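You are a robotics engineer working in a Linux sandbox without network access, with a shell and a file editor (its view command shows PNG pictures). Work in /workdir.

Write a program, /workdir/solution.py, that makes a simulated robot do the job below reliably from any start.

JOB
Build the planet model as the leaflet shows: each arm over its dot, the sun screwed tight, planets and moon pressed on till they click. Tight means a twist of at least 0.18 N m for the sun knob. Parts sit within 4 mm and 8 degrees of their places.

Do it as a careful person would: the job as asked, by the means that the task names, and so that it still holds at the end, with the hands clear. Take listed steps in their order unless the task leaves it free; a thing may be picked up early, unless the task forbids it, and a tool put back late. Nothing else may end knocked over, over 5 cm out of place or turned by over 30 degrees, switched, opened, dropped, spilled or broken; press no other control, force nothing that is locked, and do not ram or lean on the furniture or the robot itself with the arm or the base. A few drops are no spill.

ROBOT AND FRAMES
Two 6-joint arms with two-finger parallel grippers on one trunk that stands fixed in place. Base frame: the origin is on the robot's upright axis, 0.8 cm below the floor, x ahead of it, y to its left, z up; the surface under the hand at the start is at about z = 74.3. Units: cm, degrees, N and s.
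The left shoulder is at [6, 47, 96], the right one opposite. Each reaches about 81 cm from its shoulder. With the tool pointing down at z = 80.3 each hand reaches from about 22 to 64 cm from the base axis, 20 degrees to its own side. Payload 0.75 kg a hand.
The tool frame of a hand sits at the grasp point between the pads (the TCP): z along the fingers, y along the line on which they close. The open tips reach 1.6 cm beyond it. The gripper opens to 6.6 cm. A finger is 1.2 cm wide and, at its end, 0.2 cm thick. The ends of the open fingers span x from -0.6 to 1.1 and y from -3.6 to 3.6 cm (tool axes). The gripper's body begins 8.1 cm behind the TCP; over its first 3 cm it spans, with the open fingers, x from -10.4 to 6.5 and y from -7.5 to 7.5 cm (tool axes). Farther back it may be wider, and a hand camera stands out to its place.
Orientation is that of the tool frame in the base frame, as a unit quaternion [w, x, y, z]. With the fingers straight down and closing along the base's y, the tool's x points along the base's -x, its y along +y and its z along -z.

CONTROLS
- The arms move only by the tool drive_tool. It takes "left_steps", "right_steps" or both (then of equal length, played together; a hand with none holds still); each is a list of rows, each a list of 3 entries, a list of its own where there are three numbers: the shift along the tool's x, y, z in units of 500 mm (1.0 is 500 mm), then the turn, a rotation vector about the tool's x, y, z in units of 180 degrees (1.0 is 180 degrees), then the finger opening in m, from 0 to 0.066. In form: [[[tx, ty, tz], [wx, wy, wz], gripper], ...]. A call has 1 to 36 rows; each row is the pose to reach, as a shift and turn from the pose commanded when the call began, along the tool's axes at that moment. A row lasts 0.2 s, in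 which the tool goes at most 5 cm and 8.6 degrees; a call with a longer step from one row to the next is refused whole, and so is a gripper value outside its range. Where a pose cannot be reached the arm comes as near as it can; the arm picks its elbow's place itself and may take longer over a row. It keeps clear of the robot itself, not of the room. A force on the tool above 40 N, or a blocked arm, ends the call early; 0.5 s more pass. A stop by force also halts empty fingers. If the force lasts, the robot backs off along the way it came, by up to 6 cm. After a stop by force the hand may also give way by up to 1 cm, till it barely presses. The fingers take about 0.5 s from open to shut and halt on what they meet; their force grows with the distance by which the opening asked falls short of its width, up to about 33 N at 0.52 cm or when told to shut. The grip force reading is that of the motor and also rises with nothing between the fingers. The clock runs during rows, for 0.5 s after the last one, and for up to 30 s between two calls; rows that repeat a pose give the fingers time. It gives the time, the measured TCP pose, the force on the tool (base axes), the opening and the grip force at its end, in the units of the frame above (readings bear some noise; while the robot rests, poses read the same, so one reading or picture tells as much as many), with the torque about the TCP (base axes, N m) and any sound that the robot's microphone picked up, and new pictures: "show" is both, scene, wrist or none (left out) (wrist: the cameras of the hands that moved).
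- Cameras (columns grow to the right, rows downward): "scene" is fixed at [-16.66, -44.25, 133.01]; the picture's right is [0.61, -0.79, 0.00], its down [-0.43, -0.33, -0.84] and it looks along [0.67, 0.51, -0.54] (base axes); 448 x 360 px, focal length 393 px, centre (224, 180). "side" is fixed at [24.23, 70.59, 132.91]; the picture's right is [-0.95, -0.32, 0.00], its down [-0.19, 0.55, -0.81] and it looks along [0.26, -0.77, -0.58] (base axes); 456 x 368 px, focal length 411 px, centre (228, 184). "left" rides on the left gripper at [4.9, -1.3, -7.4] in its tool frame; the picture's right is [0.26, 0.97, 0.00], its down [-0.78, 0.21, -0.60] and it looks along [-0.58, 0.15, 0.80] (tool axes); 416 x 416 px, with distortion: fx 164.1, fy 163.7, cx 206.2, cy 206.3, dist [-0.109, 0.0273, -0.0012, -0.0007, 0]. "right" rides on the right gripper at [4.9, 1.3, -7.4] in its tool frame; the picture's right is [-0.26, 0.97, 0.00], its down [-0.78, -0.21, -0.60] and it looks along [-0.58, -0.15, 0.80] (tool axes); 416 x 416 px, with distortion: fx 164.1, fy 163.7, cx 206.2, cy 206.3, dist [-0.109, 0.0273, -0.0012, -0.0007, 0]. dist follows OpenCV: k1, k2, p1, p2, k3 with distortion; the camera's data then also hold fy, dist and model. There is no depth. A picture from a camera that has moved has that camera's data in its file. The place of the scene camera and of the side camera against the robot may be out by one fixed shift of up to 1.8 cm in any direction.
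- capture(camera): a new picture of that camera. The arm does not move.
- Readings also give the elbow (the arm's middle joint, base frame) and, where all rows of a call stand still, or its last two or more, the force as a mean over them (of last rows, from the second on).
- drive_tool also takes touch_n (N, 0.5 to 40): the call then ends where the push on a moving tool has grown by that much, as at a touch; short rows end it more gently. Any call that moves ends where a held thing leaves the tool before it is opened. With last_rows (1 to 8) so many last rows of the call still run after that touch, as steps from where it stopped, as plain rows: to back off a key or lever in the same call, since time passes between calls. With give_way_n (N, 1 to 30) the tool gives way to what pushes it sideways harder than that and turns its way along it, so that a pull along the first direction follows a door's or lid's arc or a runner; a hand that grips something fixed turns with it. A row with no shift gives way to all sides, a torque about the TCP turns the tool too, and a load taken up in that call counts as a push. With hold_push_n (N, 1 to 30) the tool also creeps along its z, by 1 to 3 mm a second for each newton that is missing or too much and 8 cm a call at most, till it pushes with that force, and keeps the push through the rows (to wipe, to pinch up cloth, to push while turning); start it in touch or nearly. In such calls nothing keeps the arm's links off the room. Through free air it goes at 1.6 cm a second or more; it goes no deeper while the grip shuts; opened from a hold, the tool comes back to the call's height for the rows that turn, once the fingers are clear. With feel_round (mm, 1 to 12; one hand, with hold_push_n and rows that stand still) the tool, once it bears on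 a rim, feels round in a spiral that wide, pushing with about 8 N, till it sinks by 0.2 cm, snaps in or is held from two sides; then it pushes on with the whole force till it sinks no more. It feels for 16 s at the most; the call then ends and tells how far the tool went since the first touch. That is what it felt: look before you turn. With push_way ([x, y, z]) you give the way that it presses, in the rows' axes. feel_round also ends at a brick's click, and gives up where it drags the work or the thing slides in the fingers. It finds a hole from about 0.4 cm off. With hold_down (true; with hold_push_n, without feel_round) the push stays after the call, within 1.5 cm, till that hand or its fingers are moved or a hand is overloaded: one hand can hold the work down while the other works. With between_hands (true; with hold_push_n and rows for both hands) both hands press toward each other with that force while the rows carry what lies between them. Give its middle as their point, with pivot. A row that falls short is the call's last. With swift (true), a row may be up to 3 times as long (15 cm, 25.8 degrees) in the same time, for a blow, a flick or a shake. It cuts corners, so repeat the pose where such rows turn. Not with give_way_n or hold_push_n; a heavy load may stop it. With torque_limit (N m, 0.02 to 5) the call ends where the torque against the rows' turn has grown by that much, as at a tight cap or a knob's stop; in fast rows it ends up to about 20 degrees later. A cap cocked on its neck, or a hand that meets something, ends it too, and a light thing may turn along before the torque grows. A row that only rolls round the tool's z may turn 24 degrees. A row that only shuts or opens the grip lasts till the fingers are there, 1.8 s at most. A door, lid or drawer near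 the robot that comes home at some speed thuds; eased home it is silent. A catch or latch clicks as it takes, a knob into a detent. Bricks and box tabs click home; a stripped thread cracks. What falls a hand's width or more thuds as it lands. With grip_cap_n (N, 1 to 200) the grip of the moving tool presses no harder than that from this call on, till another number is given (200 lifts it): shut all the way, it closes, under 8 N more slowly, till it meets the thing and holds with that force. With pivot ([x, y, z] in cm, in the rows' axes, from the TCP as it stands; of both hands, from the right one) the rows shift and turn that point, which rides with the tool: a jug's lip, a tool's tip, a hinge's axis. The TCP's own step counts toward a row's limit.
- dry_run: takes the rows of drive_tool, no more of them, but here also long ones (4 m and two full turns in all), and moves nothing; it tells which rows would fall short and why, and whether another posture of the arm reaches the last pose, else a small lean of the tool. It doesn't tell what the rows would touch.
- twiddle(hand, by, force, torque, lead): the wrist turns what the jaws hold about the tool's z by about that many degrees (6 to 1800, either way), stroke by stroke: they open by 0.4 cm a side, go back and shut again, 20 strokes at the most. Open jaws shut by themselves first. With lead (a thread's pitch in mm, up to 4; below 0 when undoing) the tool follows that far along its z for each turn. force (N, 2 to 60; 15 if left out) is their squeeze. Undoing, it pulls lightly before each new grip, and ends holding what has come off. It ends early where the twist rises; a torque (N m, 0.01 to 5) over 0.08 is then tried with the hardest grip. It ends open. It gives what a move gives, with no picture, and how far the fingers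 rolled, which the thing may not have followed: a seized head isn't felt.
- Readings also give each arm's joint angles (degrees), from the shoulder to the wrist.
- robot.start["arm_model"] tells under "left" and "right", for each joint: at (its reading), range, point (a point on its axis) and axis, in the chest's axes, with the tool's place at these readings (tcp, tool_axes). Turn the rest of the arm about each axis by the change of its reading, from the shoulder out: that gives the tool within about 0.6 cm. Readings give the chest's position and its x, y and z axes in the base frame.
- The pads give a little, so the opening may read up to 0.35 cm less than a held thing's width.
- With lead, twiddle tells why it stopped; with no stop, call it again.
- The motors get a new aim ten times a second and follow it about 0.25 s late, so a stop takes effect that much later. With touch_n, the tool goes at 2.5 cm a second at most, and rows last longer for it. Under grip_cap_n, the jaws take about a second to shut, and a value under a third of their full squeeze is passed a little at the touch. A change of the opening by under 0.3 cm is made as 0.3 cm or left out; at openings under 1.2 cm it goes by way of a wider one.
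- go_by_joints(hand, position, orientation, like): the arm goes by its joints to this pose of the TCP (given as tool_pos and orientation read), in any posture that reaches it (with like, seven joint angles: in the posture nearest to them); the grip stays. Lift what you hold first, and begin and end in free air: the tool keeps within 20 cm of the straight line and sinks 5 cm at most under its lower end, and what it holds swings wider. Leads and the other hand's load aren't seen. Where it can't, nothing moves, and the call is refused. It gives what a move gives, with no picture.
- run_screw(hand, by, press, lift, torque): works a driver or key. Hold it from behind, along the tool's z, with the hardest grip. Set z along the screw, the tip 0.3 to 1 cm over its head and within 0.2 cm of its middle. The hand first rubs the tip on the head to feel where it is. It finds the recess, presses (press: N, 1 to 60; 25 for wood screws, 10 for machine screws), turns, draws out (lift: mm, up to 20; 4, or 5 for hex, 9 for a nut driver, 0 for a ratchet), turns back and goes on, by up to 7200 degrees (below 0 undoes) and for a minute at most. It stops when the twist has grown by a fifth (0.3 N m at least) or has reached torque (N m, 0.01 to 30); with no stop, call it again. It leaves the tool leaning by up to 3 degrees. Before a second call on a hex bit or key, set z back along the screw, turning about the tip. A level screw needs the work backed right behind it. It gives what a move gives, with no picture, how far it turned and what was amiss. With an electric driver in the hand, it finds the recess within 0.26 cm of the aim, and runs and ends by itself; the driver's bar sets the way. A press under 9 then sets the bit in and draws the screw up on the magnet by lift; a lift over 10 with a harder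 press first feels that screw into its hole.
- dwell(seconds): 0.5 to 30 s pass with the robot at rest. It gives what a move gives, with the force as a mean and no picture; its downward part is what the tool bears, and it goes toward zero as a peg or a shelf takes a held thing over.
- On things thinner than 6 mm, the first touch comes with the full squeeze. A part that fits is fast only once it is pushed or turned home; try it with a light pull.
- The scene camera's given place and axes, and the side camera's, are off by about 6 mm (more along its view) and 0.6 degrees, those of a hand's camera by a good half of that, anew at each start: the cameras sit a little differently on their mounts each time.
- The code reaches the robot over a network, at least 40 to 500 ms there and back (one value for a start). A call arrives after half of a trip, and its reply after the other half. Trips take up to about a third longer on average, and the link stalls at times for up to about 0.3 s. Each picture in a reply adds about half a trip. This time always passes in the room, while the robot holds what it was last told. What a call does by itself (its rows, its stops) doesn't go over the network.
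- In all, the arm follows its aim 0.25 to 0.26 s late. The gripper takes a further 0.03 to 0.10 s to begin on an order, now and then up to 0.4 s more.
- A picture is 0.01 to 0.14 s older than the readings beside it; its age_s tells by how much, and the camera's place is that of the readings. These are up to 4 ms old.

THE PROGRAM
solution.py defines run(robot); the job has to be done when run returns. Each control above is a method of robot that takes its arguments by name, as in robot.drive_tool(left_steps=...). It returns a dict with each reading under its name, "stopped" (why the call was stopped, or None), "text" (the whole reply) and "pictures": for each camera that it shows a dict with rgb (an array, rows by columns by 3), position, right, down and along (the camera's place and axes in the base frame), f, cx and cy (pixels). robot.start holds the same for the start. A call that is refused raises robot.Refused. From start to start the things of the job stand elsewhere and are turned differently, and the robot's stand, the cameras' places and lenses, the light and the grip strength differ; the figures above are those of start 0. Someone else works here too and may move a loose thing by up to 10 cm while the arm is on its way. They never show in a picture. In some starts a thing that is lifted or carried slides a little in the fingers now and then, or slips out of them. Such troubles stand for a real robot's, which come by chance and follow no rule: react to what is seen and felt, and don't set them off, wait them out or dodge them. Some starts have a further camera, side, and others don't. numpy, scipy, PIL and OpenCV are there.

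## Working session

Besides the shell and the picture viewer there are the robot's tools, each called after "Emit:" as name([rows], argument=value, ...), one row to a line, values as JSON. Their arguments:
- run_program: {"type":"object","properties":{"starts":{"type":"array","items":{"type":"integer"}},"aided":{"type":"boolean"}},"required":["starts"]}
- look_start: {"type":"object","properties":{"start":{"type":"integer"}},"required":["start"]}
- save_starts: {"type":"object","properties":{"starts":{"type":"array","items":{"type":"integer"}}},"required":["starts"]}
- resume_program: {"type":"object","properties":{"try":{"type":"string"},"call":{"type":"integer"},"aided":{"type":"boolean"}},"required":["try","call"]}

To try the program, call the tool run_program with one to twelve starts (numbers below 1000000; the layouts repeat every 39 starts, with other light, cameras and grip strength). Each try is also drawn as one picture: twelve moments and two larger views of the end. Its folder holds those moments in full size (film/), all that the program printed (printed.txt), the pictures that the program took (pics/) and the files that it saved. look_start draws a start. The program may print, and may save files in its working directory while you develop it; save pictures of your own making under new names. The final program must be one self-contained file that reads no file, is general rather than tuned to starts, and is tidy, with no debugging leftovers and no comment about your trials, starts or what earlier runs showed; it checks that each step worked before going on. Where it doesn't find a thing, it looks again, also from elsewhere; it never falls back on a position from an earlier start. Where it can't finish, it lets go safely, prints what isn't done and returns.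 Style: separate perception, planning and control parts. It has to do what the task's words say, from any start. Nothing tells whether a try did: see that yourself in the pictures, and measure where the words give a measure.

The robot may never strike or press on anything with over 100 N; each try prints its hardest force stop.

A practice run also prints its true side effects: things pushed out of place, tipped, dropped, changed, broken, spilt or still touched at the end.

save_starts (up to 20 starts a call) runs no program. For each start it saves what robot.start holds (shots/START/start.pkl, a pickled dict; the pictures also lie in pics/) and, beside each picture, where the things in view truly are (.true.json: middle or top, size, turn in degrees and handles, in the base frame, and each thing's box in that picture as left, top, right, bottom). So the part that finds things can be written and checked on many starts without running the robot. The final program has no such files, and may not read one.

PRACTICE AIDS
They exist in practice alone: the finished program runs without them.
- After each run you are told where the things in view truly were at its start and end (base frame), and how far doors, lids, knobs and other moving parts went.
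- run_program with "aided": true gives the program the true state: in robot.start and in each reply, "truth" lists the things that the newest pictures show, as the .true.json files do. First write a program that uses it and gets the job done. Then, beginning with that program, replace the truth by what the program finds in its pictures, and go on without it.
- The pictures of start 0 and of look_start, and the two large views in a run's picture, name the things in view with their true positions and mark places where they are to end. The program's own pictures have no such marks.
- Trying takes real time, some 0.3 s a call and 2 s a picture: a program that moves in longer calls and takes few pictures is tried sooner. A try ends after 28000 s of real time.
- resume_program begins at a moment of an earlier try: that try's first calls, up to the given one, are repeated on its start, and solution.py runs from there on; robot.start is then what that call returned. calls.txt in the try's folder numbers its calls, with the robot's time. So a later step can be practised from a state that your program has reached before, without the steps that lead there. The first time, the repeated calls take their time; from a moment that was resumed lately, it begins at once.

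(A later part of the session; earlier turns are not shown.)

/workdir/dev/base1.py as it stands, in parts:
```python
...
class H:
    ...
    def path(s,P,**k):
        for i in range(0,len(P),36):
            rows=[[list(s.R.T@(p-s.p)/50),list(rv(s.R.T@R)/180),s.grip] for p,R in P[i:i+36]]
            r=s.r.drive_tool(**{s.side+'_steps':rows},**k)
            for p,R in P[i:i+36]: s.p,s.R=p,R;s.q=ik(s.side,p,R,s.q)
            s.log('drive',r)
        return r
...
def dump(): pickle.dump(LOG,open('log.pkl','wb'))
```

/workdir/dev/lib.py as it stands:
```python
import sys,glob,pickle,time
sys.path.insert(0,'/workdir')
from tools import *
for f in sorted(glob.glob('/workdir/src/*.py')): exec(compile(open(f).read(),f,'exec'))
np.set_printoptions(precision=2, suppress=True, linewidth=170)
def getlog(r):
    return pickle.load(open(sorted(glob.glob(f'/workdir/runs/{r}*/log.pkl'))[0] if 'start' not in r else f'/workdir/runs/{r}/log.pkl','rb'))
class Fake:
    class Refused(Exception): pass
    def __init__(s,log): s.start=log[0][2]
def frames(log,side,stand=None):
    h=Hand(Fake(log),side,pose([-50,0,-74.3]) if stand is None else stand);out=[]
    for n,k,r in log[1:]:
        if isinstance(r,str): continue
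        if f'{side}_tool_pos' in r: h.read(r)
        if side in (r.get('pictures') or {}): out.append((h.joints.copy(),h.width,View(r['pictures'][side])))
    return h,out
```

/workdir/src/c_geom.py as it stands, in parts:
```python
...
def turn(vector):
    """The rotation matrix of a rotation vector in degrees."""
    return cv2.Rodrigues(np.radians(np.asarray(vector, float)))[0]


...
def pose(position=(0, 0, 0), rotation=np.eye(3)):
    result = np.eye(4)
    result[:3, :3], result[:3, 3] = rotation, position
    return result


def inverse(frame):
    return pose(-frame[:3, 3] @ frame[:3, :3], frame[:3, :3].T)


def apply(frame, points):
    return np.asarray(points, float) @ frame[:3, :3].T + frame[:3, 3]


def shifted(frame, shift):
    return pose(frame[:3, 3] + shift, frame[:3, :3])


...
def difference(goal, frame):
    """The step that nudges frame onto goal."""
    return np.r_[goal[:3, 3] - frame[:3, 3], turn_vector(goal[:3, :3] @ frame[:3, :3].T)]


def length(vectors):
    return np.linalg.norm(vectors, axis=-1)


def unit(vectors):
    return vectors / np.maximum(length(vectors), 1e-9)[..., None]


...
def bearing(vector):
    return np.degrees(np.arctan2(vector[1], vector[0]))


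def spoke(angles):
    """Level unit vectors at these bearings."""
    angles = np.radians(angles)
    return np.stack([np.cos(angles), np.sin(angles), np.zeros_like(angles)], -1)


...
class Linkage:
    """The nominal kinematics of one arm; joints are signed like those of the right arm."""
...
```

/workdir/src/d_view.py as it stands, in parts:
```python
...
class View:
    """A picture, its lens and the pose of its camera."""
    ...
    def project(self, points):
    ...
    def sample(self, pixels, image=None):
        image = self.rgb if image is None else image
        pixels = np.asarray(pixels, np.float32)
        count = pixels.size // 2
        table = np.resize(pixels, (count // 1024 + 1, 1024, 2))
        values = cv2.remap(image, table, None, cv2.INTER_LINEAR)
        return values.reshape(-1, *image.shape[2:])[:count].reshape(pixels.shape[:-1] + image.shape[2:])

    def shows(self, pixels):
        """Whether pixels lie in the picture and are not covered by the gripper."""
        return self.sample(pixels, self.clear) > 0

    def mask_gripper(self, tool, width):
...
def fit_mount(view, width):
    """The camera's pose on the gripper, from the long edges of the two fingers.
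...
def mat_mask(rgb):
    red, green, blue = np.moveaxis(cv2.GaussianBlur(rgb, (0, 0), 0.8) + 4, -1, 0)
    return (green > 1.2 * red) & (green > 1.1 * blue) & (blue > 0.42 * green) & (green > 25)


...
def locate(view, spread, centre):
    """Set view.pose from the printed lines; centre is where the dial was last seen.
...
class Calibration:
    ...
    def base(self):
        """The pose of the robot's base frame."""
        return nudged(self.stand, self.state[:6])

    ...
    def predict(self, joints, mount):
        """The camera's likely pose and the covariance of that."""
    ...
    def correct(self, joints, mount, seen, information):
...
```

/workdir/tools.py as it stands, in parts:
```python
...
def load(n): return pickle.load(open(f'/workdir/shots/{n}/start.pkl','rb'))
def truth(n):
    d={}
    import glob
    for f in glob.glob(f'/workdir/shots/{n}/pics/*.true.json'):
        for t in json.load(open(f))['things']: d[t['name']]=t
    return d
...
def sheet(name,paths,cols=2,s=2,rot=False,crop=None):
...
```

Emit:
run_program(starts=[6,14,18,30,35,36,16,26,15,10], aided=true)

```text
start 6: the program ran to its end; ended at 83 s after 36 calls; force stops 0; side effects: none; picture: runs/008_start6/film.png
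truly, at the start (base frame, cm): star dial middle [50.0, -4.9, 80.2], turned -90.0 degrees; saturn arm middle [34.5, 18.6, 78.8], turned -90.0 degrees; jupiter arm middle [32.4, -2.2, 78.0], turned 107.0 degrees; mars arm middle [40.4, 16.2, 77.6], turned -104.0 degrees; earth arm middle [35.3, -31.0, 76.7], turned 93.0 degrees; venus arm middle [46.5, 19.9, 76.3], turned -90.0 degrees; mercury arm middle [46.4, -32.8, 75.6], turned -141.0 degrees; spacer collar middle [58.5, 13.1, 74.5], turned 40.0 degrees; saturn ball middle [59.1, 20.0, 75.4], turned -19.0 degrees; jupiter ball middle [74.6, -34.0, 74.5], turned -73.0 degrees; mars ball middle [45.2, 27.7, 74.9], turned -151.0 degrees; earth ball middle [53.7, -34.4, 75.1], turned 111.0 degrees; moon ball middle [44.8, -25.1, 74.7], turned -101.0 degrees; venus ball middle [29.4, 14.2, 74.3], turned -56.0 degrees; mercury ball middle [56.1, -24.9, 74.8], turned 150.0 degrees; sun knob middle [33.1, -21.8, 76.1], turned 88.0 degrees
truly, at the end (base frame, cm): star dial middle [50.0, -4.9, 80.2], turned -90.0 degrees; saturn arm middle [34.5, 18.6, 78.8], turned -90.0 degrees; jupiter arm middle [32.4, -2.2, 78.0], turned 107.0 degrees; mars arm middle [40.4, 16.2, 77.6], turned -104.0 degrees; earth arm middle [35.3, -31.0, 76.7], turned 93.0 degrees; venus arm middle [46.5, 19.9, 76.3], turned -90.0 degrees; mercury arm middle [46.4, -32.8, 75.6], turned -141.0 degrees; spacer collar middle [58.5, 13.1, 74.5], turned 40.0 degrees; saturn ball middle [59.1, 20.0, 75.4], turned -19.0 degrees; jupiter ball middle [74.6, -34.0, 74.5], turned -73.0 degrees; mars ball middle [45.2, 27.7, 74.9], turned -151.0 degrees; earth ball middle [53.7, -34.4, 75.1], turned 111.0 degrees; moon ball middle [44.8, -25.1, 74.7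], turned -101.0 degrees; venus ball middle [29.4, 14.2, 74.3], turned -56.0 degrees; mercury ball middle [56.1, -24.9, 74.8], turned 150.0 degrees; sun knob middle [33.1, -21.8, 76.1], turned 88.0 degrees

start 14: the program ran to its end; ended at 78 s after 36 calls; force stops 0; side effects: none; picture: runs/008_start14/film.png
truly, at the start (base frame, cm): star dial middle [48.2, -0.1, 81.2], turned -91.0 degrees; saturn arm middle [33.0, 23.6, 79.8], turned -91.0 degrees; jupiter arm middle [32.5, -24.1, 79.2], turned -91.0 degrees; mars arm middle [39.0, 24.7, 78.6], turned -91.0 degrees; earth arm middle [38.5, -24.0, 77.9], turned -91.0 degrees; venus arm middle [47.3, 18.3, 77.3], turned -125.0 degrees; mercury arm middle [51.2, -32.7, 76.6], turned 175.0 degrees; spacer collar middle [46.8, 33.0, 75.5], turned 124.0 degrees; saturn ball middle [57.8, 31.1, 76.3], turned 52.0 degrees; jupiter ball middle [53.2, -23.5, 76.7], turned -113.0 degrees; mars ball middle [56.1, 24.4, 75.9], turned 74.0 degrees; earth ball middle [68.5, -28.9, 75.0], turned 32.0 degrees; moon ball middle [44.1, -28.6, 75.7], turned -78.0 degrees; venus ball middle [38.0, 16.1, 76.0], turned 71.0 degrees; mercury ball middle [30.4, -6.1, 75.8], turned 19.0 degrees; sun knob middle [33.3, -12.1, 77.0], turned -91.0 degrees
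truly, at the end (base frame, cm): star dial middle [48.2, -0.1, 81.2], turned -91.0 degrees; saturn arm middle [33.0, 23.6, 79.8], turned -91.0 degrees; jupiter arm middle [32.5, -24.1, 79.2], turned -91.0 degrees; mars arm middle [39.0, 24.7, 78.6], turned -91.0 degrees; earth arm middle [38.5, -24.0, 77.9], turned -91.0 degrees; venus arm middle [47.3, 18.3, 77.3], turned -125.0 degrees; mercury arm middle [51.2, -32.7, 76.6], turned 175.0 degrees; spacer collar middle [46.8, 33.0, 75.5], turned 124.0 degrees; saturn ball middle [57.8, 31.1, 76.3], turned 52.0 degrees; jupiter ball middle [53.2, -23.5, 76.7], turned -113.0 degrees; mars ball middle [56.1, 24.4, 75.9], turned 74.0 degrees; earth ball middle [68.5, -28.9, 75.0], turned 32.0 degrees; moon ball middle [44.1, -28.6, 75.7], turned -78.0 degrees; venus ball middle [38.0, 16.1, 76.0], turned 71.0 degrees; mercury ball middle [30.4, -6.1, 75.8], turned 19.0 degrees; sun knob middle [33.3, -12.1, 77.0], turned -91.0 degrees

start 18: the program ran to its end; ended at 87 s after 36 calls; force stops 0; side effects: none; picture: runs/008_start18/film.png
truly, at the start (base frame, cm): star dial middle [50.0, 6.6, 80.4], turned -88.0 degrees; saturn arm middle [33.6, 29.6, 79.0], turned -88.0 degrees; jupiter arm middle [35.5, -15.3, 78.2], turned 90.0 degrees; mars arm middle [47.4, 34.5, 77.8], turned 61.0 degrees; earth arm middle [50.4, -19.8, 76.8], turned -173.0 degrees; venus arm middle [32.2, 1.7, 76.5], turned -139.0 degrees; mercury arm middle [50.0, -25.9, 75.8], turned -2.0 degrees; spacer collar middle [31.6, 18.2, 74.7], turned 132.0 degrees; saturn ball middle [57.0, 33.8, 75.5], turned -176.0 degrees; jupiter ball middle [65.4, -19.9, 75.8], turned 82.0 degrees; mars ball middle [56.2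, 39.8, 75.1], turned 62.0 degrees; earth ball middle [61.9, -24.7, 75.3], turned 13.0 degrees; moon ball middle [30.4, -6.1, 73.9], turned -70.0 degrees; venus ball middle [38.2, 29.8, 75.2], turned -16.0 degrees; mercury ball middle [55.2, -24.5, 75.0], turned 34.0 degrees; sun knob middle [43.0, -10.7, 76.2], turned 121.0 degrees
truly, at the end (base frame, cm): star dial middle [50.0, 6.6, 80.4], turned -88.0 degrees; saturn arm middle [33.6, 29.6, 79.0], turned -88.0 degrees; jupiter arm middle [35.5, -15.3, 78.2], turned 90.0 degrees; mars arm middle [47.4, 34.5, 77.8], turned 61.0 degrees; earth arm middle [50.4, -19.8, 76.8], turned -173.0 degrees; venus arm middle [32.2, 1.7, 76.5], turned -139.0 degrees; mercury arm middle [50.0, -25.9, 75.8], turned -2.0 degrees; spacer collar middle [31.6, 18.2, 74.7], turned 132.0 degrees; saturn ball middle [57.0, 33.8, 75.5], turned -176.0 degrees; jupiter ball middle [65.4, -19.9, 75.8], turned 82.0 degrees; mars ball middle [56.2, 39.8, 75.1], turned 62.0 degrees; earth ball middle [61.9, -24.7, 75.3], turned 13.0 degrees; moon ball middle [30.4, -6.1, 73.9], turned -70.0 degrees; venus ball middle [38.2, 29.8, 75.2], turned -16.0 degrees; mercury ball middle [55.2, -24.5, 75.0], turned 34.0 degrees; sun knob middle [43.0, -10.7, 76.2], turned 121.0 degrees

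start 30: the program ran to its end; ended at 93 s after 36 calls; force stops 0; side effects: none; picture: runs/008_start30/film.png
truly, at the start (base frame, cm): star dial middle [46.4, 4.1, 80.6], turned -88.0 degrees; saturn arm middle [30.3, 27.1, 79.2], turned -88.0 degrees; jupiter arm middle [31.7, -23.1, 78.6], turned -85.0 degrees; mars arm middle [36.2, 28.5, 78.0], turned -88.0 degrees; earth arm middle [28.8, 7.4, 77.0], turned 90.0 degrees; venus arm middle [47.3, 23.5, 76.7], turned 126.0 degrees; mercury arm middle [44.5, -23.1, 76.0], turned -47.0 degrees; spacer collar middle [47.8, 35.8, 74.9], turned 23.0 degrees; saturn ball middle [55.9, 21.9, 75.7], turned 67.0 degrees; jupiter ball middle [51.2, -20.8, 76.0], turned 51.0 degrees; mars ball middle [41.4, 19.8, 75.3], turned -53.0 degrees; earth ball middle [26.4, -8.8, 74.7], turned -114.0 degrees; moon ball middle [49.5, -12.9, 75.1], turned -99.0 degrees; venus ball middle [41.4, 34.9, 75.4], turned 75.0 degrees; mercury ball middle [67.0, -14.8, 74.2], turned -31.0 degrees; sun knob middle [37.6, -15.6, 76.4], turned 177.0 degrees
truly, at the end (base frame, cm): star dial middle [46.4, 4.1, 80.6], turned -88.0 degrees; saturn arm middle [30.3, 27.1, 79.2], turned -88.0 degrees; jupiter arm middle [31.7, -23.1, 78.6], turned -85.0 degrees; mars arm middle [36.2, 28.5, 78.0], turned -88.0 degrees; earth arm middle [28.8, 7.4, 77.0], turned 90.0 degrees; venus arm middle [47.3, 23.5, 76.7], turned 126.0 degrees; mercury arm middle [44.5, -23.1, 76.0], turned -47.0 degrees; spacer collar middle [47.8, 35.8, 74.9], turned 23.0 degrees; saturn ball middle [55.9, 21.9, 75.7], turned 67.0 degrees; jupiter ball middle [51.2, -20.8, 76.0], turned 51.0 degrees; mars ball middle [41.4, 19.8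, 75.3], turned -53.0 degrees; earth ball middle [26.4, -8.8, 74.7], turned -114.0 degrees; moon ball middle [49.5, -12.9, 75.1], turned -99.0 degrees; venus ball middle [41.4, 34.9, 75.4], turned 75.0 degrees; mercury ball middle [67.0, -14.8, 74.2], turned -31.0 degrees; sun knob middle [37.6, -15.6, 76.4], turned 177.0 degrees

start 35: the program ran to its end; ended at 83 s after 36 calls; force stops 0; side effects: none; picture: runs/008_start35/film.png
truly, at the start (base frame, cm): star dial middle [51.0, 3.4, 79.8], turned -93.0 degrees; saturn arm middle [37.0, 27.8, 78.5], turned -93.0 degrees; jupiter arm middle [34.2, -19.8, 77.8], turned -93.0 degrees; mars arm middle [43.2, 24.9, 77.2], turned 93.0 degrees; earth arm middle [40.2, -20.1, 76.5], turned -93.0 degrees; venus arm middle [55.2, 36.8, 75.9], turned 11.0 degrees; mercury arm middle [52.7, -18.3, 75.2], turned -153.0 degrees; spacer collar middle [48.2, 34.8, 74.1], turned -3.0 degrees; saturn ball middle [53.6, 27.8, 75.0], turned 105.0 degrees; jupiter ball middle [66.1, -26.5, 74.2], turned -110.0 degrees; mars ball middle [64.3, 33.6, 74.6], turned 152.0 degrees; earth ball middle [45.4, -18.9, 74.7], turned -81.0 degrees; moon ball middle [65.3, -29.3, 73.5], turned -59.0 degrees; venus ball middle [41.8, 37.6, 74.7], turned -28.0 degrees; mercury ball middle [63.5, -17.8, 74.5], turned 38.0 degrees; sun knob middle [31.8, -4.5, 75.7], turned -109.0 degrees
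truly, at the end (base frame, cm): star dial middle [51.0, 3.4, 79.8], turned -93.0 degrees; saturn arm middle [37.0, 27.8, 78.5], turned -93.0 degrees; jupiter arm middle [34.2, -19.8, 77.8], turned -93.0 degrees; mars arm middle [43.2, 24.9, 77.2], turned 93.0 degrees; earth arm middle [40.2, -20.1, 76.5], turned -93.0 degrees; venus arm middle [55.2, 36.8, 75.9], turned 11.0 degrees; mercury arm middle [52.7, -18.3, 75.2], turned -153.0 degrees; spacer collar middle [48.2, 34.8, 74.1], turned -3.0 degrees; saturn ball middle [53.6, 27.8, 75.0], turned 105.0 degrees; jupiter ball middle [66.1, -26.5, 74.2], turned -110.0 degrees; mars ball middle [64.3, 33.6, 74.6], turned 152.0 degrees; earth ball middle [45.4, -18.9, 74.7], turned -81.0 degrees; moon ball middle [65.3, -29.3, 73.5], turned -59.0 degrees; venus ball middle [41.8, 37.6, 74.7], turned -28.0 degrees; mercury ball middle [63.5, -17.8, 74.5], turned 38.0 degrees; sun knob middle [31.8, -4.5, 75.7], turned -109.0 degrees

start 36: the program ran to its end; ended at 84 s after 36 calls; force stops 0; side effects: none; picture: runs/008_start36/film.png
truly, at the start (base frame, cm): star dial middle [49.0, 9.9, 81.2], turned -88.0 degrees; saturn arm middle [32.7, 32.8, 79.8], turned -88.0 degrees; jupiter arm middle [33.2, -13.8, 79.0], turned 68.0 degrees; mars arm middle [38.7, 34.2, 78.6], turned -88.0 degrees; earth arm middle [43.4, -15.3, 77.6], turned -93.0 degrees; venus arm middle [46.2, 40.5, 77.3], turned 75.0 degrees; mercury arm middle [49.8, -13.9, 76.6], turned -160.0 degrees; spacer collar middle [49.2, 32.4, 75.5], turned -109.0 degrees; saturn ball middle [58.8, 42.2, 76.4], turned -170.0 degrees; jupiter ball middle [49.2, -19.5, 76.7], turned 76.0 degrees; mars ball middle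 [56.6, 28.7, 75.9], turned 78.0 degrees; earth ball middle [56.3, -6.9, 76.1], turned -125.0 degrees; moon ball middle [65.8, -19.5, 74.7], turned 57.0 degrees; venus ball middle [58.9, 33.1, 76.1], turned -105.0 degrees; mercury ball middle [52.3, -23.6, 75.8], turned 78.0 degrees; sun knob middle [32.8, 4.2, 77.1], turned 178.0 degrees
truly, at the end (base frame, cm): star dial middle [49.0, 9.9, 81.2], turned -88.0 degrees; saturn arm middle [32.7, 32.8, 79.8], turned -88.0 degrees; jupiter arm middle [33.2, -13.8, 79.0], turned 68.0 degrees; mars arm middle [38.7, 34.2, 78.6], turned -88.0 degrees; earth arm middle [43.4, -15.3, 77.6], turned -93.0 degrees; venus arm middle [46.2, 40.5, 77.3], turned 75.0 degrees; mercury arm middle [49.8, -13.9, 76.6], turned -160.0 degrees; spacer collar middle [49.2, 32.4, 75.5], turned -109.0 degrees; saturn ball middle [58.8, 42.2, 76.4], turned -170.0 degrees; jupiter ball middle [49.2, -19.5, 76.7], turned 76.0 degrees; mars ball middle [56.6, 28.7, 75.9], turned 78.0 degrees; earth ball middle [56.3, -6.9, 76.1], turned -125.0 degrees; moon ball middle [65.8, -19.5, 74.7], turned 57.0 degrees; venus ball middle [58.9, 33.1, 76.1], turned -105.0 degrees; mercury ball middle [52.3, -23.6, 75.8], turned 78.0 degrees; sun knob middle [32.8, 4.2, 77.1], turned 178.0 degrees

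start 16: the program ran to its end; ended at 86 s after 36 calls; force stops 0; side effects: none; picture: runs/008_start16/film.png
truly, at the start (base frame, cm): star dial middle [51.2, 0.6, 81.1], turned -87.0 degrees; saturn arm middle [34.6, 23.3, 79.8], turned -87.0 degrees; jupiter arm middle [35.8, -27.4, 78.9], turned -102.0 degrees; mars arm middle [40.5, 24.8, 78.5], turned -87.0 degrees; earth arm middle [44.9, -25.7, 77.5], turned 107.0 degrees; venus arm middle [54.0, 20.1, 77.2], turned 103.0 degrees; mercury arm middle [54.6, -16.6, 76.5], turned -37.0 degrees; spacer collar middle [30.8, 10.5, 75.1], turned 72.0 degrees; saturn ball middle [54.4, 30.6, 76.3], turned -137.0 degrees; jupiter ball middle [55.4, -31.0, 76.6], turned 41.0 degrees; mars ball middle [43.7, 34.0, 75.9], turned 66.0 degrees; earth ball middle [36.1, -5.3, 76.0], turned 2.0 degrees; moon ball middle [65.5, -32.3, 75.6], turned -158.0 degrees; venus ball middle [32.5, -1.8, 76.0], turned 28.0 degrees; mercury ball middle [65.3, -18.2, 75.8], turned 159.0 degrees; sun knob middle [37.1, -12.4, 77.0], turned -87.0 degrees
truly, at the end (base frame, cm): star dial middle [51.2, 0.6, 81.1], turned -87.0 degrees; saturn arm middle [34.6, 23.3, 79.8], turned -87.0 degrees; jupiter arm middle [35.8, -27.4, 78.9], turned -102.0 degrees; mars arm middle [40.5, 24.8, 78.5], turned -87.0 degrees; earth arm middle [44.9, -25.7, 77.5], turned 107.0 degrees; venus arm middle [54.0, 20.1, 77.2], turned 103.0 degrees; mercury arm middle [54.6, -16.6, 76.5], turned -37.0 degrees; spacer collar middle [30.8, 10.5, 75.1], turned 72.0 degrees; saturn ball middle [54.4, 30.6, 76.3], turned -137.0 degrees; jupiter ball middle [55.4, -31.0, 76.6], turned 41.0 degrees; mars ball middle [43.7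, 34.0, 75.9], turned 66.0 degrees; earth ball middle [36.1, -5.3, 76.0], turned 2.0 degrees; moon ball middle [65.5, -32.3, 75.6], turned -158.0 degrees; venus ball middle [32.5, -1.8, 76.0], turned 28.0 degrees; mercury ball middle [65.3, -18.2, 75.8], turned 159.0 degrees; sun knob middle [37.1, -12.4, 77.0], turned -87.0 degrees

start 26: the program ran to its end; ended at 83 s after 36 calls; force stops 0; side effects: none; picture: runs/008_start26/film.png
truly, at the start (base frame, cm): star dial middle [49.7, 2.0, 81.3], turned -95.0 degrees; saturn arm middle [36.5, 26.9, 79.9], turned -95.0 degrees; jupiter arm middle [31.8, -24.2, 79.3], turned -81.0 degrees; mars arm middle [42.6, 27.5, 78.7], turned -95.0 degrees; earth arm middle [38.2, -21.0, 78.0], turned -95.0 degrees; venus arm middle [53.6, 30.8, 77.4], turned 3.0 degrees; mercury arm middle [45.5, -20.5, 76.7], turned 119.0 degrees; spacer collar middle [30.5, 12.4, 75.2], turned -160.0 degrees; saturn ball middle [62.8, 27.5, 76.5], turned 41.0 degrees; jupiter ball middle [57.5, -23.1, 76.8], turned -24.0 degrees; mars ball middle [60.9, 33.7, 76.0], turned -172.0 degrees; earth ball middle [33.5, -3.4, 76.2], turned -131.0 degrees; moon ball middle [41.7, -28.7, 75.8], turned 102.0 degrees; venus ball middle [59.4, 16.7, 76.2], turned 170.0 degrees; mercury ball middle [34.1, 1.2, 75.9], turned -62.0 degrees; sun knob middle [30.9, -9.5, 77.2], turned -47.0 degrees
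truly, at the end (base frame, cm): star dial middle [49.7, 2.0, 81.3], turned -95.0 degrees; saturn arm middle [36.5, 26.9, 79.9], turned -95.0 degrees; jupiter arm middle [31.8, -24.2, 79.3], turned -81.0 degrees; mars arm middle [42.6, 27.5, 78.7], turned -95.0 degrees; earth arm middle [38.2, -21.0, 78.0], turned -95.0 degrees; venus arm middle [53.6, 30.8, 77.4], turned 3.0 degrees; mercury arm middle [45.5, -20.5, 76.7], turned 119.0 degrees; spacer collar middle [30.5, 12.4, 75.2], turned -160.0 degrees; saturn ball middle [62.8, 27.5, 76.5], turned 41.0 degrees; jupiter ball middle [57.5, -23.1, 76.8], turned -24.0 degrees; mars ball middle [60.9, 33.7, 76.0], turned -172.0 degrees; earth ball middle [33.5, -3.4, 76.2], turned -131.0 degrees; moon ball middle [41.7, -28.7, 75.8], turned 102.0 degrees; venus ball middle [59.4, 16.7, 76.2], turned 170.0 degrees; mercury ball middle [34.1, 1.2, 75.9], turned -62.0 degrees; sun knob middle [30.9, -9.5, 77.2], turned -47.0 degrees

start 15: the program ran to its end; ended at 79 s after 36 calls; force stops 0; side effects: none; picture: runs/008_start15/film.png
truly, at the start (base frame, cm): star dial middle [54.5, -0.1, 81.0], turned 101.0 degrees; saturn arm middle [34.1, 22.8, 79.6], turned -84.0 degrees; jupiter arm middle [38.7, -24.6, 79.0], turned -84.0 degrees; mars arm middle [39.9, 24.6, 78.4], turned -84.0 degrees; earth arm middle [44.7, -24.0, 77.7], turned -84.0 degrees; venus arm middle [58.6, 29.7, 77.1], turned 3.0 degrees; mercury arm middle [69.4, -24.2, 76.4], turned -115.0 degrees; spacer collar middle [57.2, 19.8, 75.3], turned -116.0 degrees; saturn ball middle [45.6, 33.0, 76.2], turned 20.0 degrees; jupiter ball middle [56.2, -30.6, 76.5], turned 96.0 degrees; mars ball middle [53.2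, 18.8, 75.7], turned 173.0 degrees; earth ball middle [57.4, -25.0, 75.9], turned 64.0 degrees; moon ball middle [46.5, -32.3, 75.5], turned -23.0 degrees; venus ball middle [35.4, 32.8, 75.9], turned 170.0 degrees; mercury ball middle [34.3, 3.3, 75.6], turned -105.0 degrees; sun knob middle [50.6, -20.0, 76.9], turned 137.0 degrees
truly, at the end (base frame, cm): star dial middle [54.5, -0.1, 81.0], turned 101.0 degrees; saturn arm middle [34.1, 22.8, 79.6], turned -84.0 degrees; jupiter arm middle [38.7, -24.6, 79.0], turned -84.0 degrees; mars arm middle [39.9, 24.6, 78.4], turned -84.0 degrees; earth arm middle [44.7, -24.0, 77.7], turned -84.0 degrees; venus arm middle [58.6, 29.7, 77.1], turned 3.0 degrees; mercury arm middle [69.4, -24.2, 76.4], turned -115.0 degrees; spacer collar middle [57.2, 19.8, 75.3], turned -116.0 degrees; saturn ball middle [45.6, 33.0, 76.2], turned 20.0 degrees; jupiter ball middle [56.2, -30.6, 76.5], turned 96.0 degrees; mars ball middle [53.2, 18.8, 75.7], turned 173.0 degrees; earth ball middle [57.4, -25.0, 75.9], turned 64.0 degrees; moon ball middle [46.5, -32.3, 75.5], turned -23.0 degrees; venus ball middle [35.4, 32.8, 75.9], turned 170.0 degrees; mercury ball middle [34.3, 3.3, 75.6], turned -105.0 degrees; sun knob middle [50.6, -20.0, 76.9], turned 137.0 degrees

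start 10: the program ran to its end; ended at 83 s after 36 calls; force stops 0; side effects: none; picture: runs/008_start10/film.png
truly, at the start (base frame, cm): star dial middle [51.4, 5.3, 80.3], turned 2.0 degrees; saturn arm middle [36.3, 28.8, 78.9], turned -96.0 degrees; jupiter arm middle [31.0, -18.6, 78.3], turned -96.0 degrees; mars arm middle [42.4, 29.2, 77.7], turned -96.0 degrees; earth arm middle [39.3, -25.8, 76.7], turned 170.0 degrees; venus arm middle [48.3, 28.7, 76.4], turned -96.0 degrees; mercury arm middle [51.2, -14.2, 75.7], turned 145.0 degrees; spacer collar middle [53.6, 24.5, 74.6], turned -120.0 degrees; saturn ball middle [56.1, 31.7, 75.4], turned -20.0 degrees; jupiter ball middle [55.2, -22.3, 75.7], turned 176.0 degrees; mars ball middle [45.6, 38.1, 75.0], turned -176.0 degrees; earth ball middle [35.6, -15.3, 75.2], turned 55.0 degrees; moon ball middle [59.6, -30.0, 74.8], turned -112.0 degrees; venus ball middle [40.7, 37.8, 75.1], turned -110.0 degrees; mercury ball middle [44.9, -13.3, 74.9], turned 32.0 degrees; sun knob middle [29.9, 1.3, 76.1], turned 89.0 degrees
truly, at the end (base frame, cm): star dial middle [51.4, 5.3, 80.3], turned 2.0 degrees; saturn arm middle [36.3, 28.8, 78.9], turned -96.0 degrees; jupiter arm middle [31.0, -18.6, 78.3], turned -96.0 degrees; mars arm middle [42.4, 29.2, 77.7], turned -96.0 degrees; earth arm middle [39.3, -25.8, 76.7], turned 170.0 degrees; venus arm middle [48.3, 28.7, 76.4], turned -96.0 degrees; mercury arm middle [51.2, -14.2, 75.7], turned 145.0 degrees; spacer collar middle [53.6, 24.5, 74.6], turned -120.0 degrees; saturn ball middle [56.1, 31.7, 75.4], turned -20.0 degrees; jupiter ball middle [55.2, -22.3, 75.7], turned 176.0 degrees; mars ball middle [45.6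, 38.1, 75.0], turned -176.0 degrees; earth ball middle [35.6, -15.3, 75.2], turned 55.0 degrees; moon ball middle [59.6, -30.0, 74.8], turned -112.0 degrees; venus ball middle [40.7, 37.8, 75.1], turned -110.0 degrees; mercury ball middle [44.9, -13.3, 74.9], turned 32.0 degrees; sun knob middle [29.9, 1.3, 76.1], turned 89.0 degrees
```

```bash
cd /workdir && cat > dev/u3.py <<'EOF'
from lib import *
for d in sorted(glob.glob('/workdir/runs/008*')):
    log=getlog(d.split('/')[-1]);centre=None;out={};txt=''
    for side in('left','right'):
        h,F=frames(log,side);V=[];txt+=' |'
        for q,w,v in F:
            v.pose,sp=h.calibration.predict(q,h.mount);g=v.pose
            fix=locate(v,sp,centre)
            if fix:
                h.calibration.correct(q,h.mount,v.pose,fix.information);V.append(v)
                if fix.centre is not None: centre=fix.centre
                txt+=' %.2f'%length(difference(v.pose,g)[:3])
            else: txt+=' FAIL'
        m=View(log[0][2]['pictures'][side]);m.rgb=np.mean([v.rgb for _,_,v in F],0);m.pose=h.mount
        new=fit_mount(m,h.width);txt+=str(new[:3,3]-h.mount[:3,3])
        for v in V: v.mask_gripper(v.pose@inverse(new),6.6)
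        out[side]=[dict(v.__dict__,rgb=v.rgb.astype(np.uint8)) for v in V];out[side+'base']=h.calibration.base()
    n=int(d.split('start')[1]);out['centre']=centre;out['truth']=truth(n)
    pickle.dump(out,open(f'/workdir/tmp/sv{n}.pkl','wb'));print(n,txt)
EOF
cd dev; python3 u3.py; grep real ../runs/008*/printed.txt
```

```text
10  | 1.10 0.85 0.48 0.35 0.02 0.02 0.08 0.15[ 0.25  0.03 -0.21] | 2.56 0.75 0.57 0.32 0.12 0.12 0.09 0.23[-0.15  0.14  0.07]
14  | 0.93 0.93 0.56 0.40 0.10 0.02 0.05 0.07[ 0.63 -0.4  -0.31] | 2.18 0.30 0.31 0.26 0.10 0.10 0.02 0.16[-0.2  -0.11  0.28]
15  | 0.79 0.79 0.77 0.20 0.12 0.08 0.11 0.12[ 0.23 -0.15  0.39] | 1.12 1.02 0.46 0.21 0.09 0.04 0.05 0.21[-0.55 -0.43  0.52]
16  | 1.24 0.25 0.38 0.21 0.14 0.09 0.18 0.11[-0.01 -0.14  0.54] | 1.95 0.30 0.62 0.36 0.08 0.12 0.11 0.23[-0.08 -0.1  -0.06]
18  | 0.65 0.50 0.20 0.33 0.08 0.11 0.11 0.17[-0.13 -0.28 -0.03] | 1.38 0.62 0.46 0.39 0.15 0.09 0.03 0.19[ 0.32  0.17 -0.63]
26  | 1.21 0.66 0.97 0.20 0.08 0.04 0.10 0.14[ 0.1  -0.03  0.2 ] | 1.71 0.94 0.47 0.28 0.09 0.07 0.08 0.16[-0.46  0.23  0.21]
30  | 0.76 0.56 0.33 0.27 0.06 0.06 0.03 0.11[ 0.25 -0.14 -0.25] | 1.41 0.70 0.53 0.42 0.18 0.15 0.08 0.23[-0.35 -0.17  0.12]
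35  | 1.17 0.59 0.35 0.38 0.11 0.06 0.09 0.21[-0.08  0.25  0.38] | 2.12 0.50 0.47 0.31 0.11 0.11 0.05 0.16[-0.28 -0.01  0.46]
36  | 1.18 0.17 0.51 0.03 0.07 0.07 0.08 0.27[-0.13 -0.08  0.05] | 1.97 0.14 0.53 0.32 0.09 0.08 0.07 0.27[-0.04  0.01  0.11]
6  | 1.47 0.47 0.59 0.33 0.06 0.08 0.09 0.09[ 0.12 -0.3  -0.37] | 1.52 0.52 0.41 0.30 0.07 0.09 0.06 0.33[-0.32  0.15  0.39]
../runs/008_start10/printed.txt:real 70 cpu 4
../runs/008_start14/printed.txt:real 68 cpu 4
../runs/008_start15/printed.txt:real 66 cpu 4
../runs/008_start16/printed.txt:real 70 cpu 4
../runs/008_start18/printed.txt:real 73 cpu 4
../runs/008_start26/printed.txt:real 68 cpu 4
../runs/008_start30/printed.txt:real 75 cpu 4
../runs/008_start35/printed.txt:real 71 cpu 4
../runs/008_start36/printed.txt:real 70 cpu 4
../runs/008_start6/printed.txt:real 70 cpu 4
```

```bash
cd /workdir/dev && cat >> lib.py <<'EOF'
def mkview(d):
    v=View.__new__(View);v.__dict__.update(d);v.rgb=v.rgb.astype(np.float32);return v
def sv(n):
    o=pickle.load(open(f'/workdir/tmp/sv{n}.pkl','rb'))
    return [mkview(d) for d in o['left']+o['right']],o
EOF
cat > u4.py <<'EOF'
from lib import *
ims=[]
for n in (6,15,30,35):
    V,o=sv(n)
    for v in V:
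        m=np.median(v.rgb[mat_mask(v.rgb)&(v.clear>0)],0);v.m=m
    print(n,np.array([v.m for v in V]).T.astype(int))
    xs=np.arange(32,-30,-.125);ys=np.arange(48,-48,-.125)
    P=np.stack([*np.meshgrid(xs+o['centre'][0],ys+o['centre'][1],indexing='ij'),np.full((len(xs),len(ys)),1.0)],-1)
    S=[]
    for v in V:
        p=v.project(P);s=v.sample(p)*np.array([66,130,88])/v.m;s[~v.shows(p)|(unit(P-v.position)[...,2]>-.4)]=np.nan;S.append(s)
    ims.append(np.nan_to_num(np.nanmedian(S,0)).clip(0,255).astype(np.uint8))
    print({k:(t['foot_top_z'][0]-o['truth']['star dial']['foot_top_z'][0]).__round__(1) for k,t in o['truth'].items() if abs(t['foot_top_z'][0]-o['truth']['star dial']['foot_top_z'][0])>.15})
sheet('a',ims,2,1)
EOF
python3 u4.py 2>&1 | grep -v Warn
```

```text
  ims.append(np.nan_to_num(np.nanmedian(S,0)).clip(0,255).astype(np.uint8))
6 [[113  87  92  97  89  87  98  97  84  81  80  79  76  75  76  75]
 [184 146 153 163 150 147 161 164 144 140 137 136 132 129 131 131]
 [137 108 113 120 110 107 118 120 106 102 102  99  96  95  96  96]]
{'jupiter arm': -0.6, 'earth arm': -0.5, 'jupiter ball': -2.3, 'venus ball': -0.8}
15 [[ 68  56  57  51  56  56  64  56  51  53  54  56  56  50  55  54]
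 [117 100 103  93 101 101 111 102  89  94  94  97  98  89  96  93]
 [ 86  72  73  66  72  72  79  73  61  65  67  68  68  61  66  65]]
{'earth arm': -0.2, 'mercury arm': -1.1}
30 [[ 81  71  77  69  73  69  71  72  79  67  78  78  79  73  81  81]
 [132 120 128 117 125 118 119 123 139 119 136 135 140 126 140 140]
 [ 95  85  91  82  88  83  83  87 101  86  99  98 102  92 102 102]]
{'earth arm': -0.9, 'earth ball': -0.8, 'mercury ball': -1.3}
35 [[ 86  72  76  75  79  79  81  80  60  64  60  61  63  63  62  58]
 [144 124 130 130 136 136 137 138 103 110 103 102 108 109 107 100]
 [104  88  92  91  96  96  97  98  72  77  72  72  76  76  75  70]]
{'earth arm': -0.2, 'jupiter ball': -1.7, 'moon ball': -0.8}
```

View /workdir/tmp/a.png

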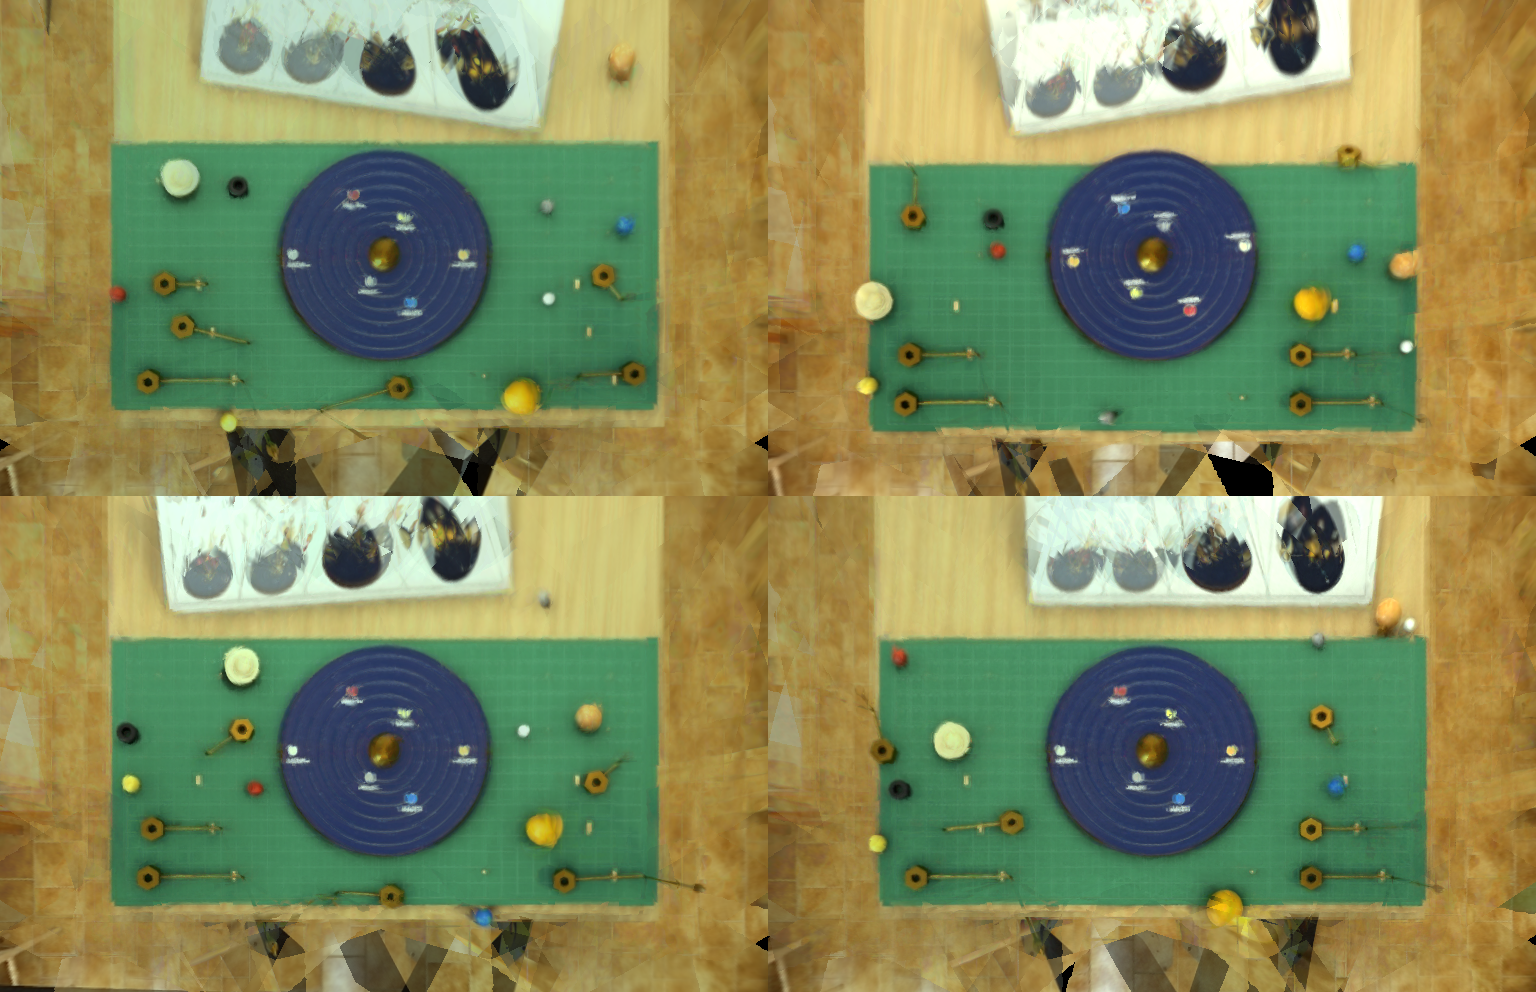

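```bash
cd /workdir && cat > dev/u5.py <<'EOF'
from lib import *
# class colours via truth
def to_mat(o):
    B=o['leftbase'];R=o['rightbase'];yaw=(bearing(B[:3,0])+bearing(R[:3,0]))/2
    d=o['truth']['star dial'];M=pose([0,0,0],turn(Z*yaw))
    return shifted(M,np.r_[o['centre'],0]-apply(M,[*d['centre'][:2],d['foot_top_z'][0]]))
C={}
for n in (6,14,18,30,35,36,16,26,15,10):
    V,o=sv(n);M=to_mat(o)
    for v in V: v.m=np.median(v.rgb[mat_mask(v.rgb)&(v.clear>0)],0)
    def col(P):
        S=[]
        for v in V:
            p=v.project(P);s=v.sample(p)*np.array([74,128,92])/v.m;s[~v.shows(p)|(unit(P-v.position)[...,2]>-.5)]=np.nan;S.append(s)
        return np.nanmedian(S,0)
    names=[k for k in o['truth'] if 'ball' in k or 'sun' in k or 'collar' in k]
    P=np.array([o['truth'][k]['centre'] for k in names]);c=np.r_[o['centre'],0]
    best=max(np.arange(-3,3,.2),key=lambda a:np.nansum(np.tanh(length(np.log(col(((apply(M,P)-c)@turn(Z*a).T+c)[:,None]+.6*spoke(np.arange(0,360,45.)))/[74,128,92]))/.3)))
    Q=(apply(M,P)-c)@turn(Z*best).T+c
    o['M']=pose(c)@pose([0,0,0],turn(Z*best))@pose(-c)@M;pickle.dump(o,open(f'/workdir/tmp/sv{n}.pkl','wb'))
    for k,q in zip(names,Q):
        r=.9 if 'collar' in k else min(o['truth'][k]['size'])*.25
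        C.setdefault(k,[]).append(np.nanmedian(col(q+r*spoke(np.arange(0,360,30.))),0))
    C.setdefault('wood',[]).append(np.nanmedian(col(c+np.array([18,28,-.8])+spoke(np.arange(0,360,30.))),0))
    t=o['truth']['saturn arm'];h=apply(o['M'],np.array([*t['centre'][:2],t['foot_top_z'][0]+1.3])-5.4*spoke(t['yaw']))
    C.setdefault('hub',[]).append(np.nanmedian(col(h+.95*spoke(np.arange(0,360,30.))),0))
for k,c in C.items():
    c=np.array(c);l=np.log(c+15);print(k,np.median(c,0).astype(int),np.std(l.mean(1)).round(2),np.std(l[:,0]-l[:,1]).round(2),np.std(l[:,2]-l[:,1]).round(2))
print(V[0].rgb.shape, Linkage(load(0)['arm_model']['left'],np.array([0,0,96])).limits.T)
EOF
cd dev; python3 u5.py 2>&1 | grep -v -i "warn\|nanmedian"; ls ../runs/004_start0/pics/*.png | wc -l;  ls ../runs/005_start*/pics/*.png | wc -l; python3 -c "
import sys;sys.path.insert(0,'..')
from tools import *
sheet('a',[load(n)['pictures'][c]['rgb'] for n,c in((0,'side'),(35,'scene'))],2,1.6)"
```

```text
spacer collar [39 43 37] 0.16 0.14 0.06
saturn ball [237 217 152] 0.05 0.04 0.02
jupiter ball [230 165  92] 0.07 0.06 0.03
mars ball [132  66  40] 0.1 0.34 0.04
earth ball [ 55 104 147] 0.12 0.13 0.1
moon ball [170 156 127] 0.21 0.14 0.11
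venus ball [196 183  71] 0.2 0.06 0.09
mercury ball [125 127 114] 0.18 0.08 0.07
sun knob [240 191  34] 0.11 0.07 0.28
wood [233 194 125] 0.04 0.05 0.01
hub [81 77 24] 0.15 0.18 0.1
(416, 416, 3) [[-175. -104.    2. -175. -105. -175.]
 [ 175.   70.  178.  175.  126.  175.]]
19
112
```

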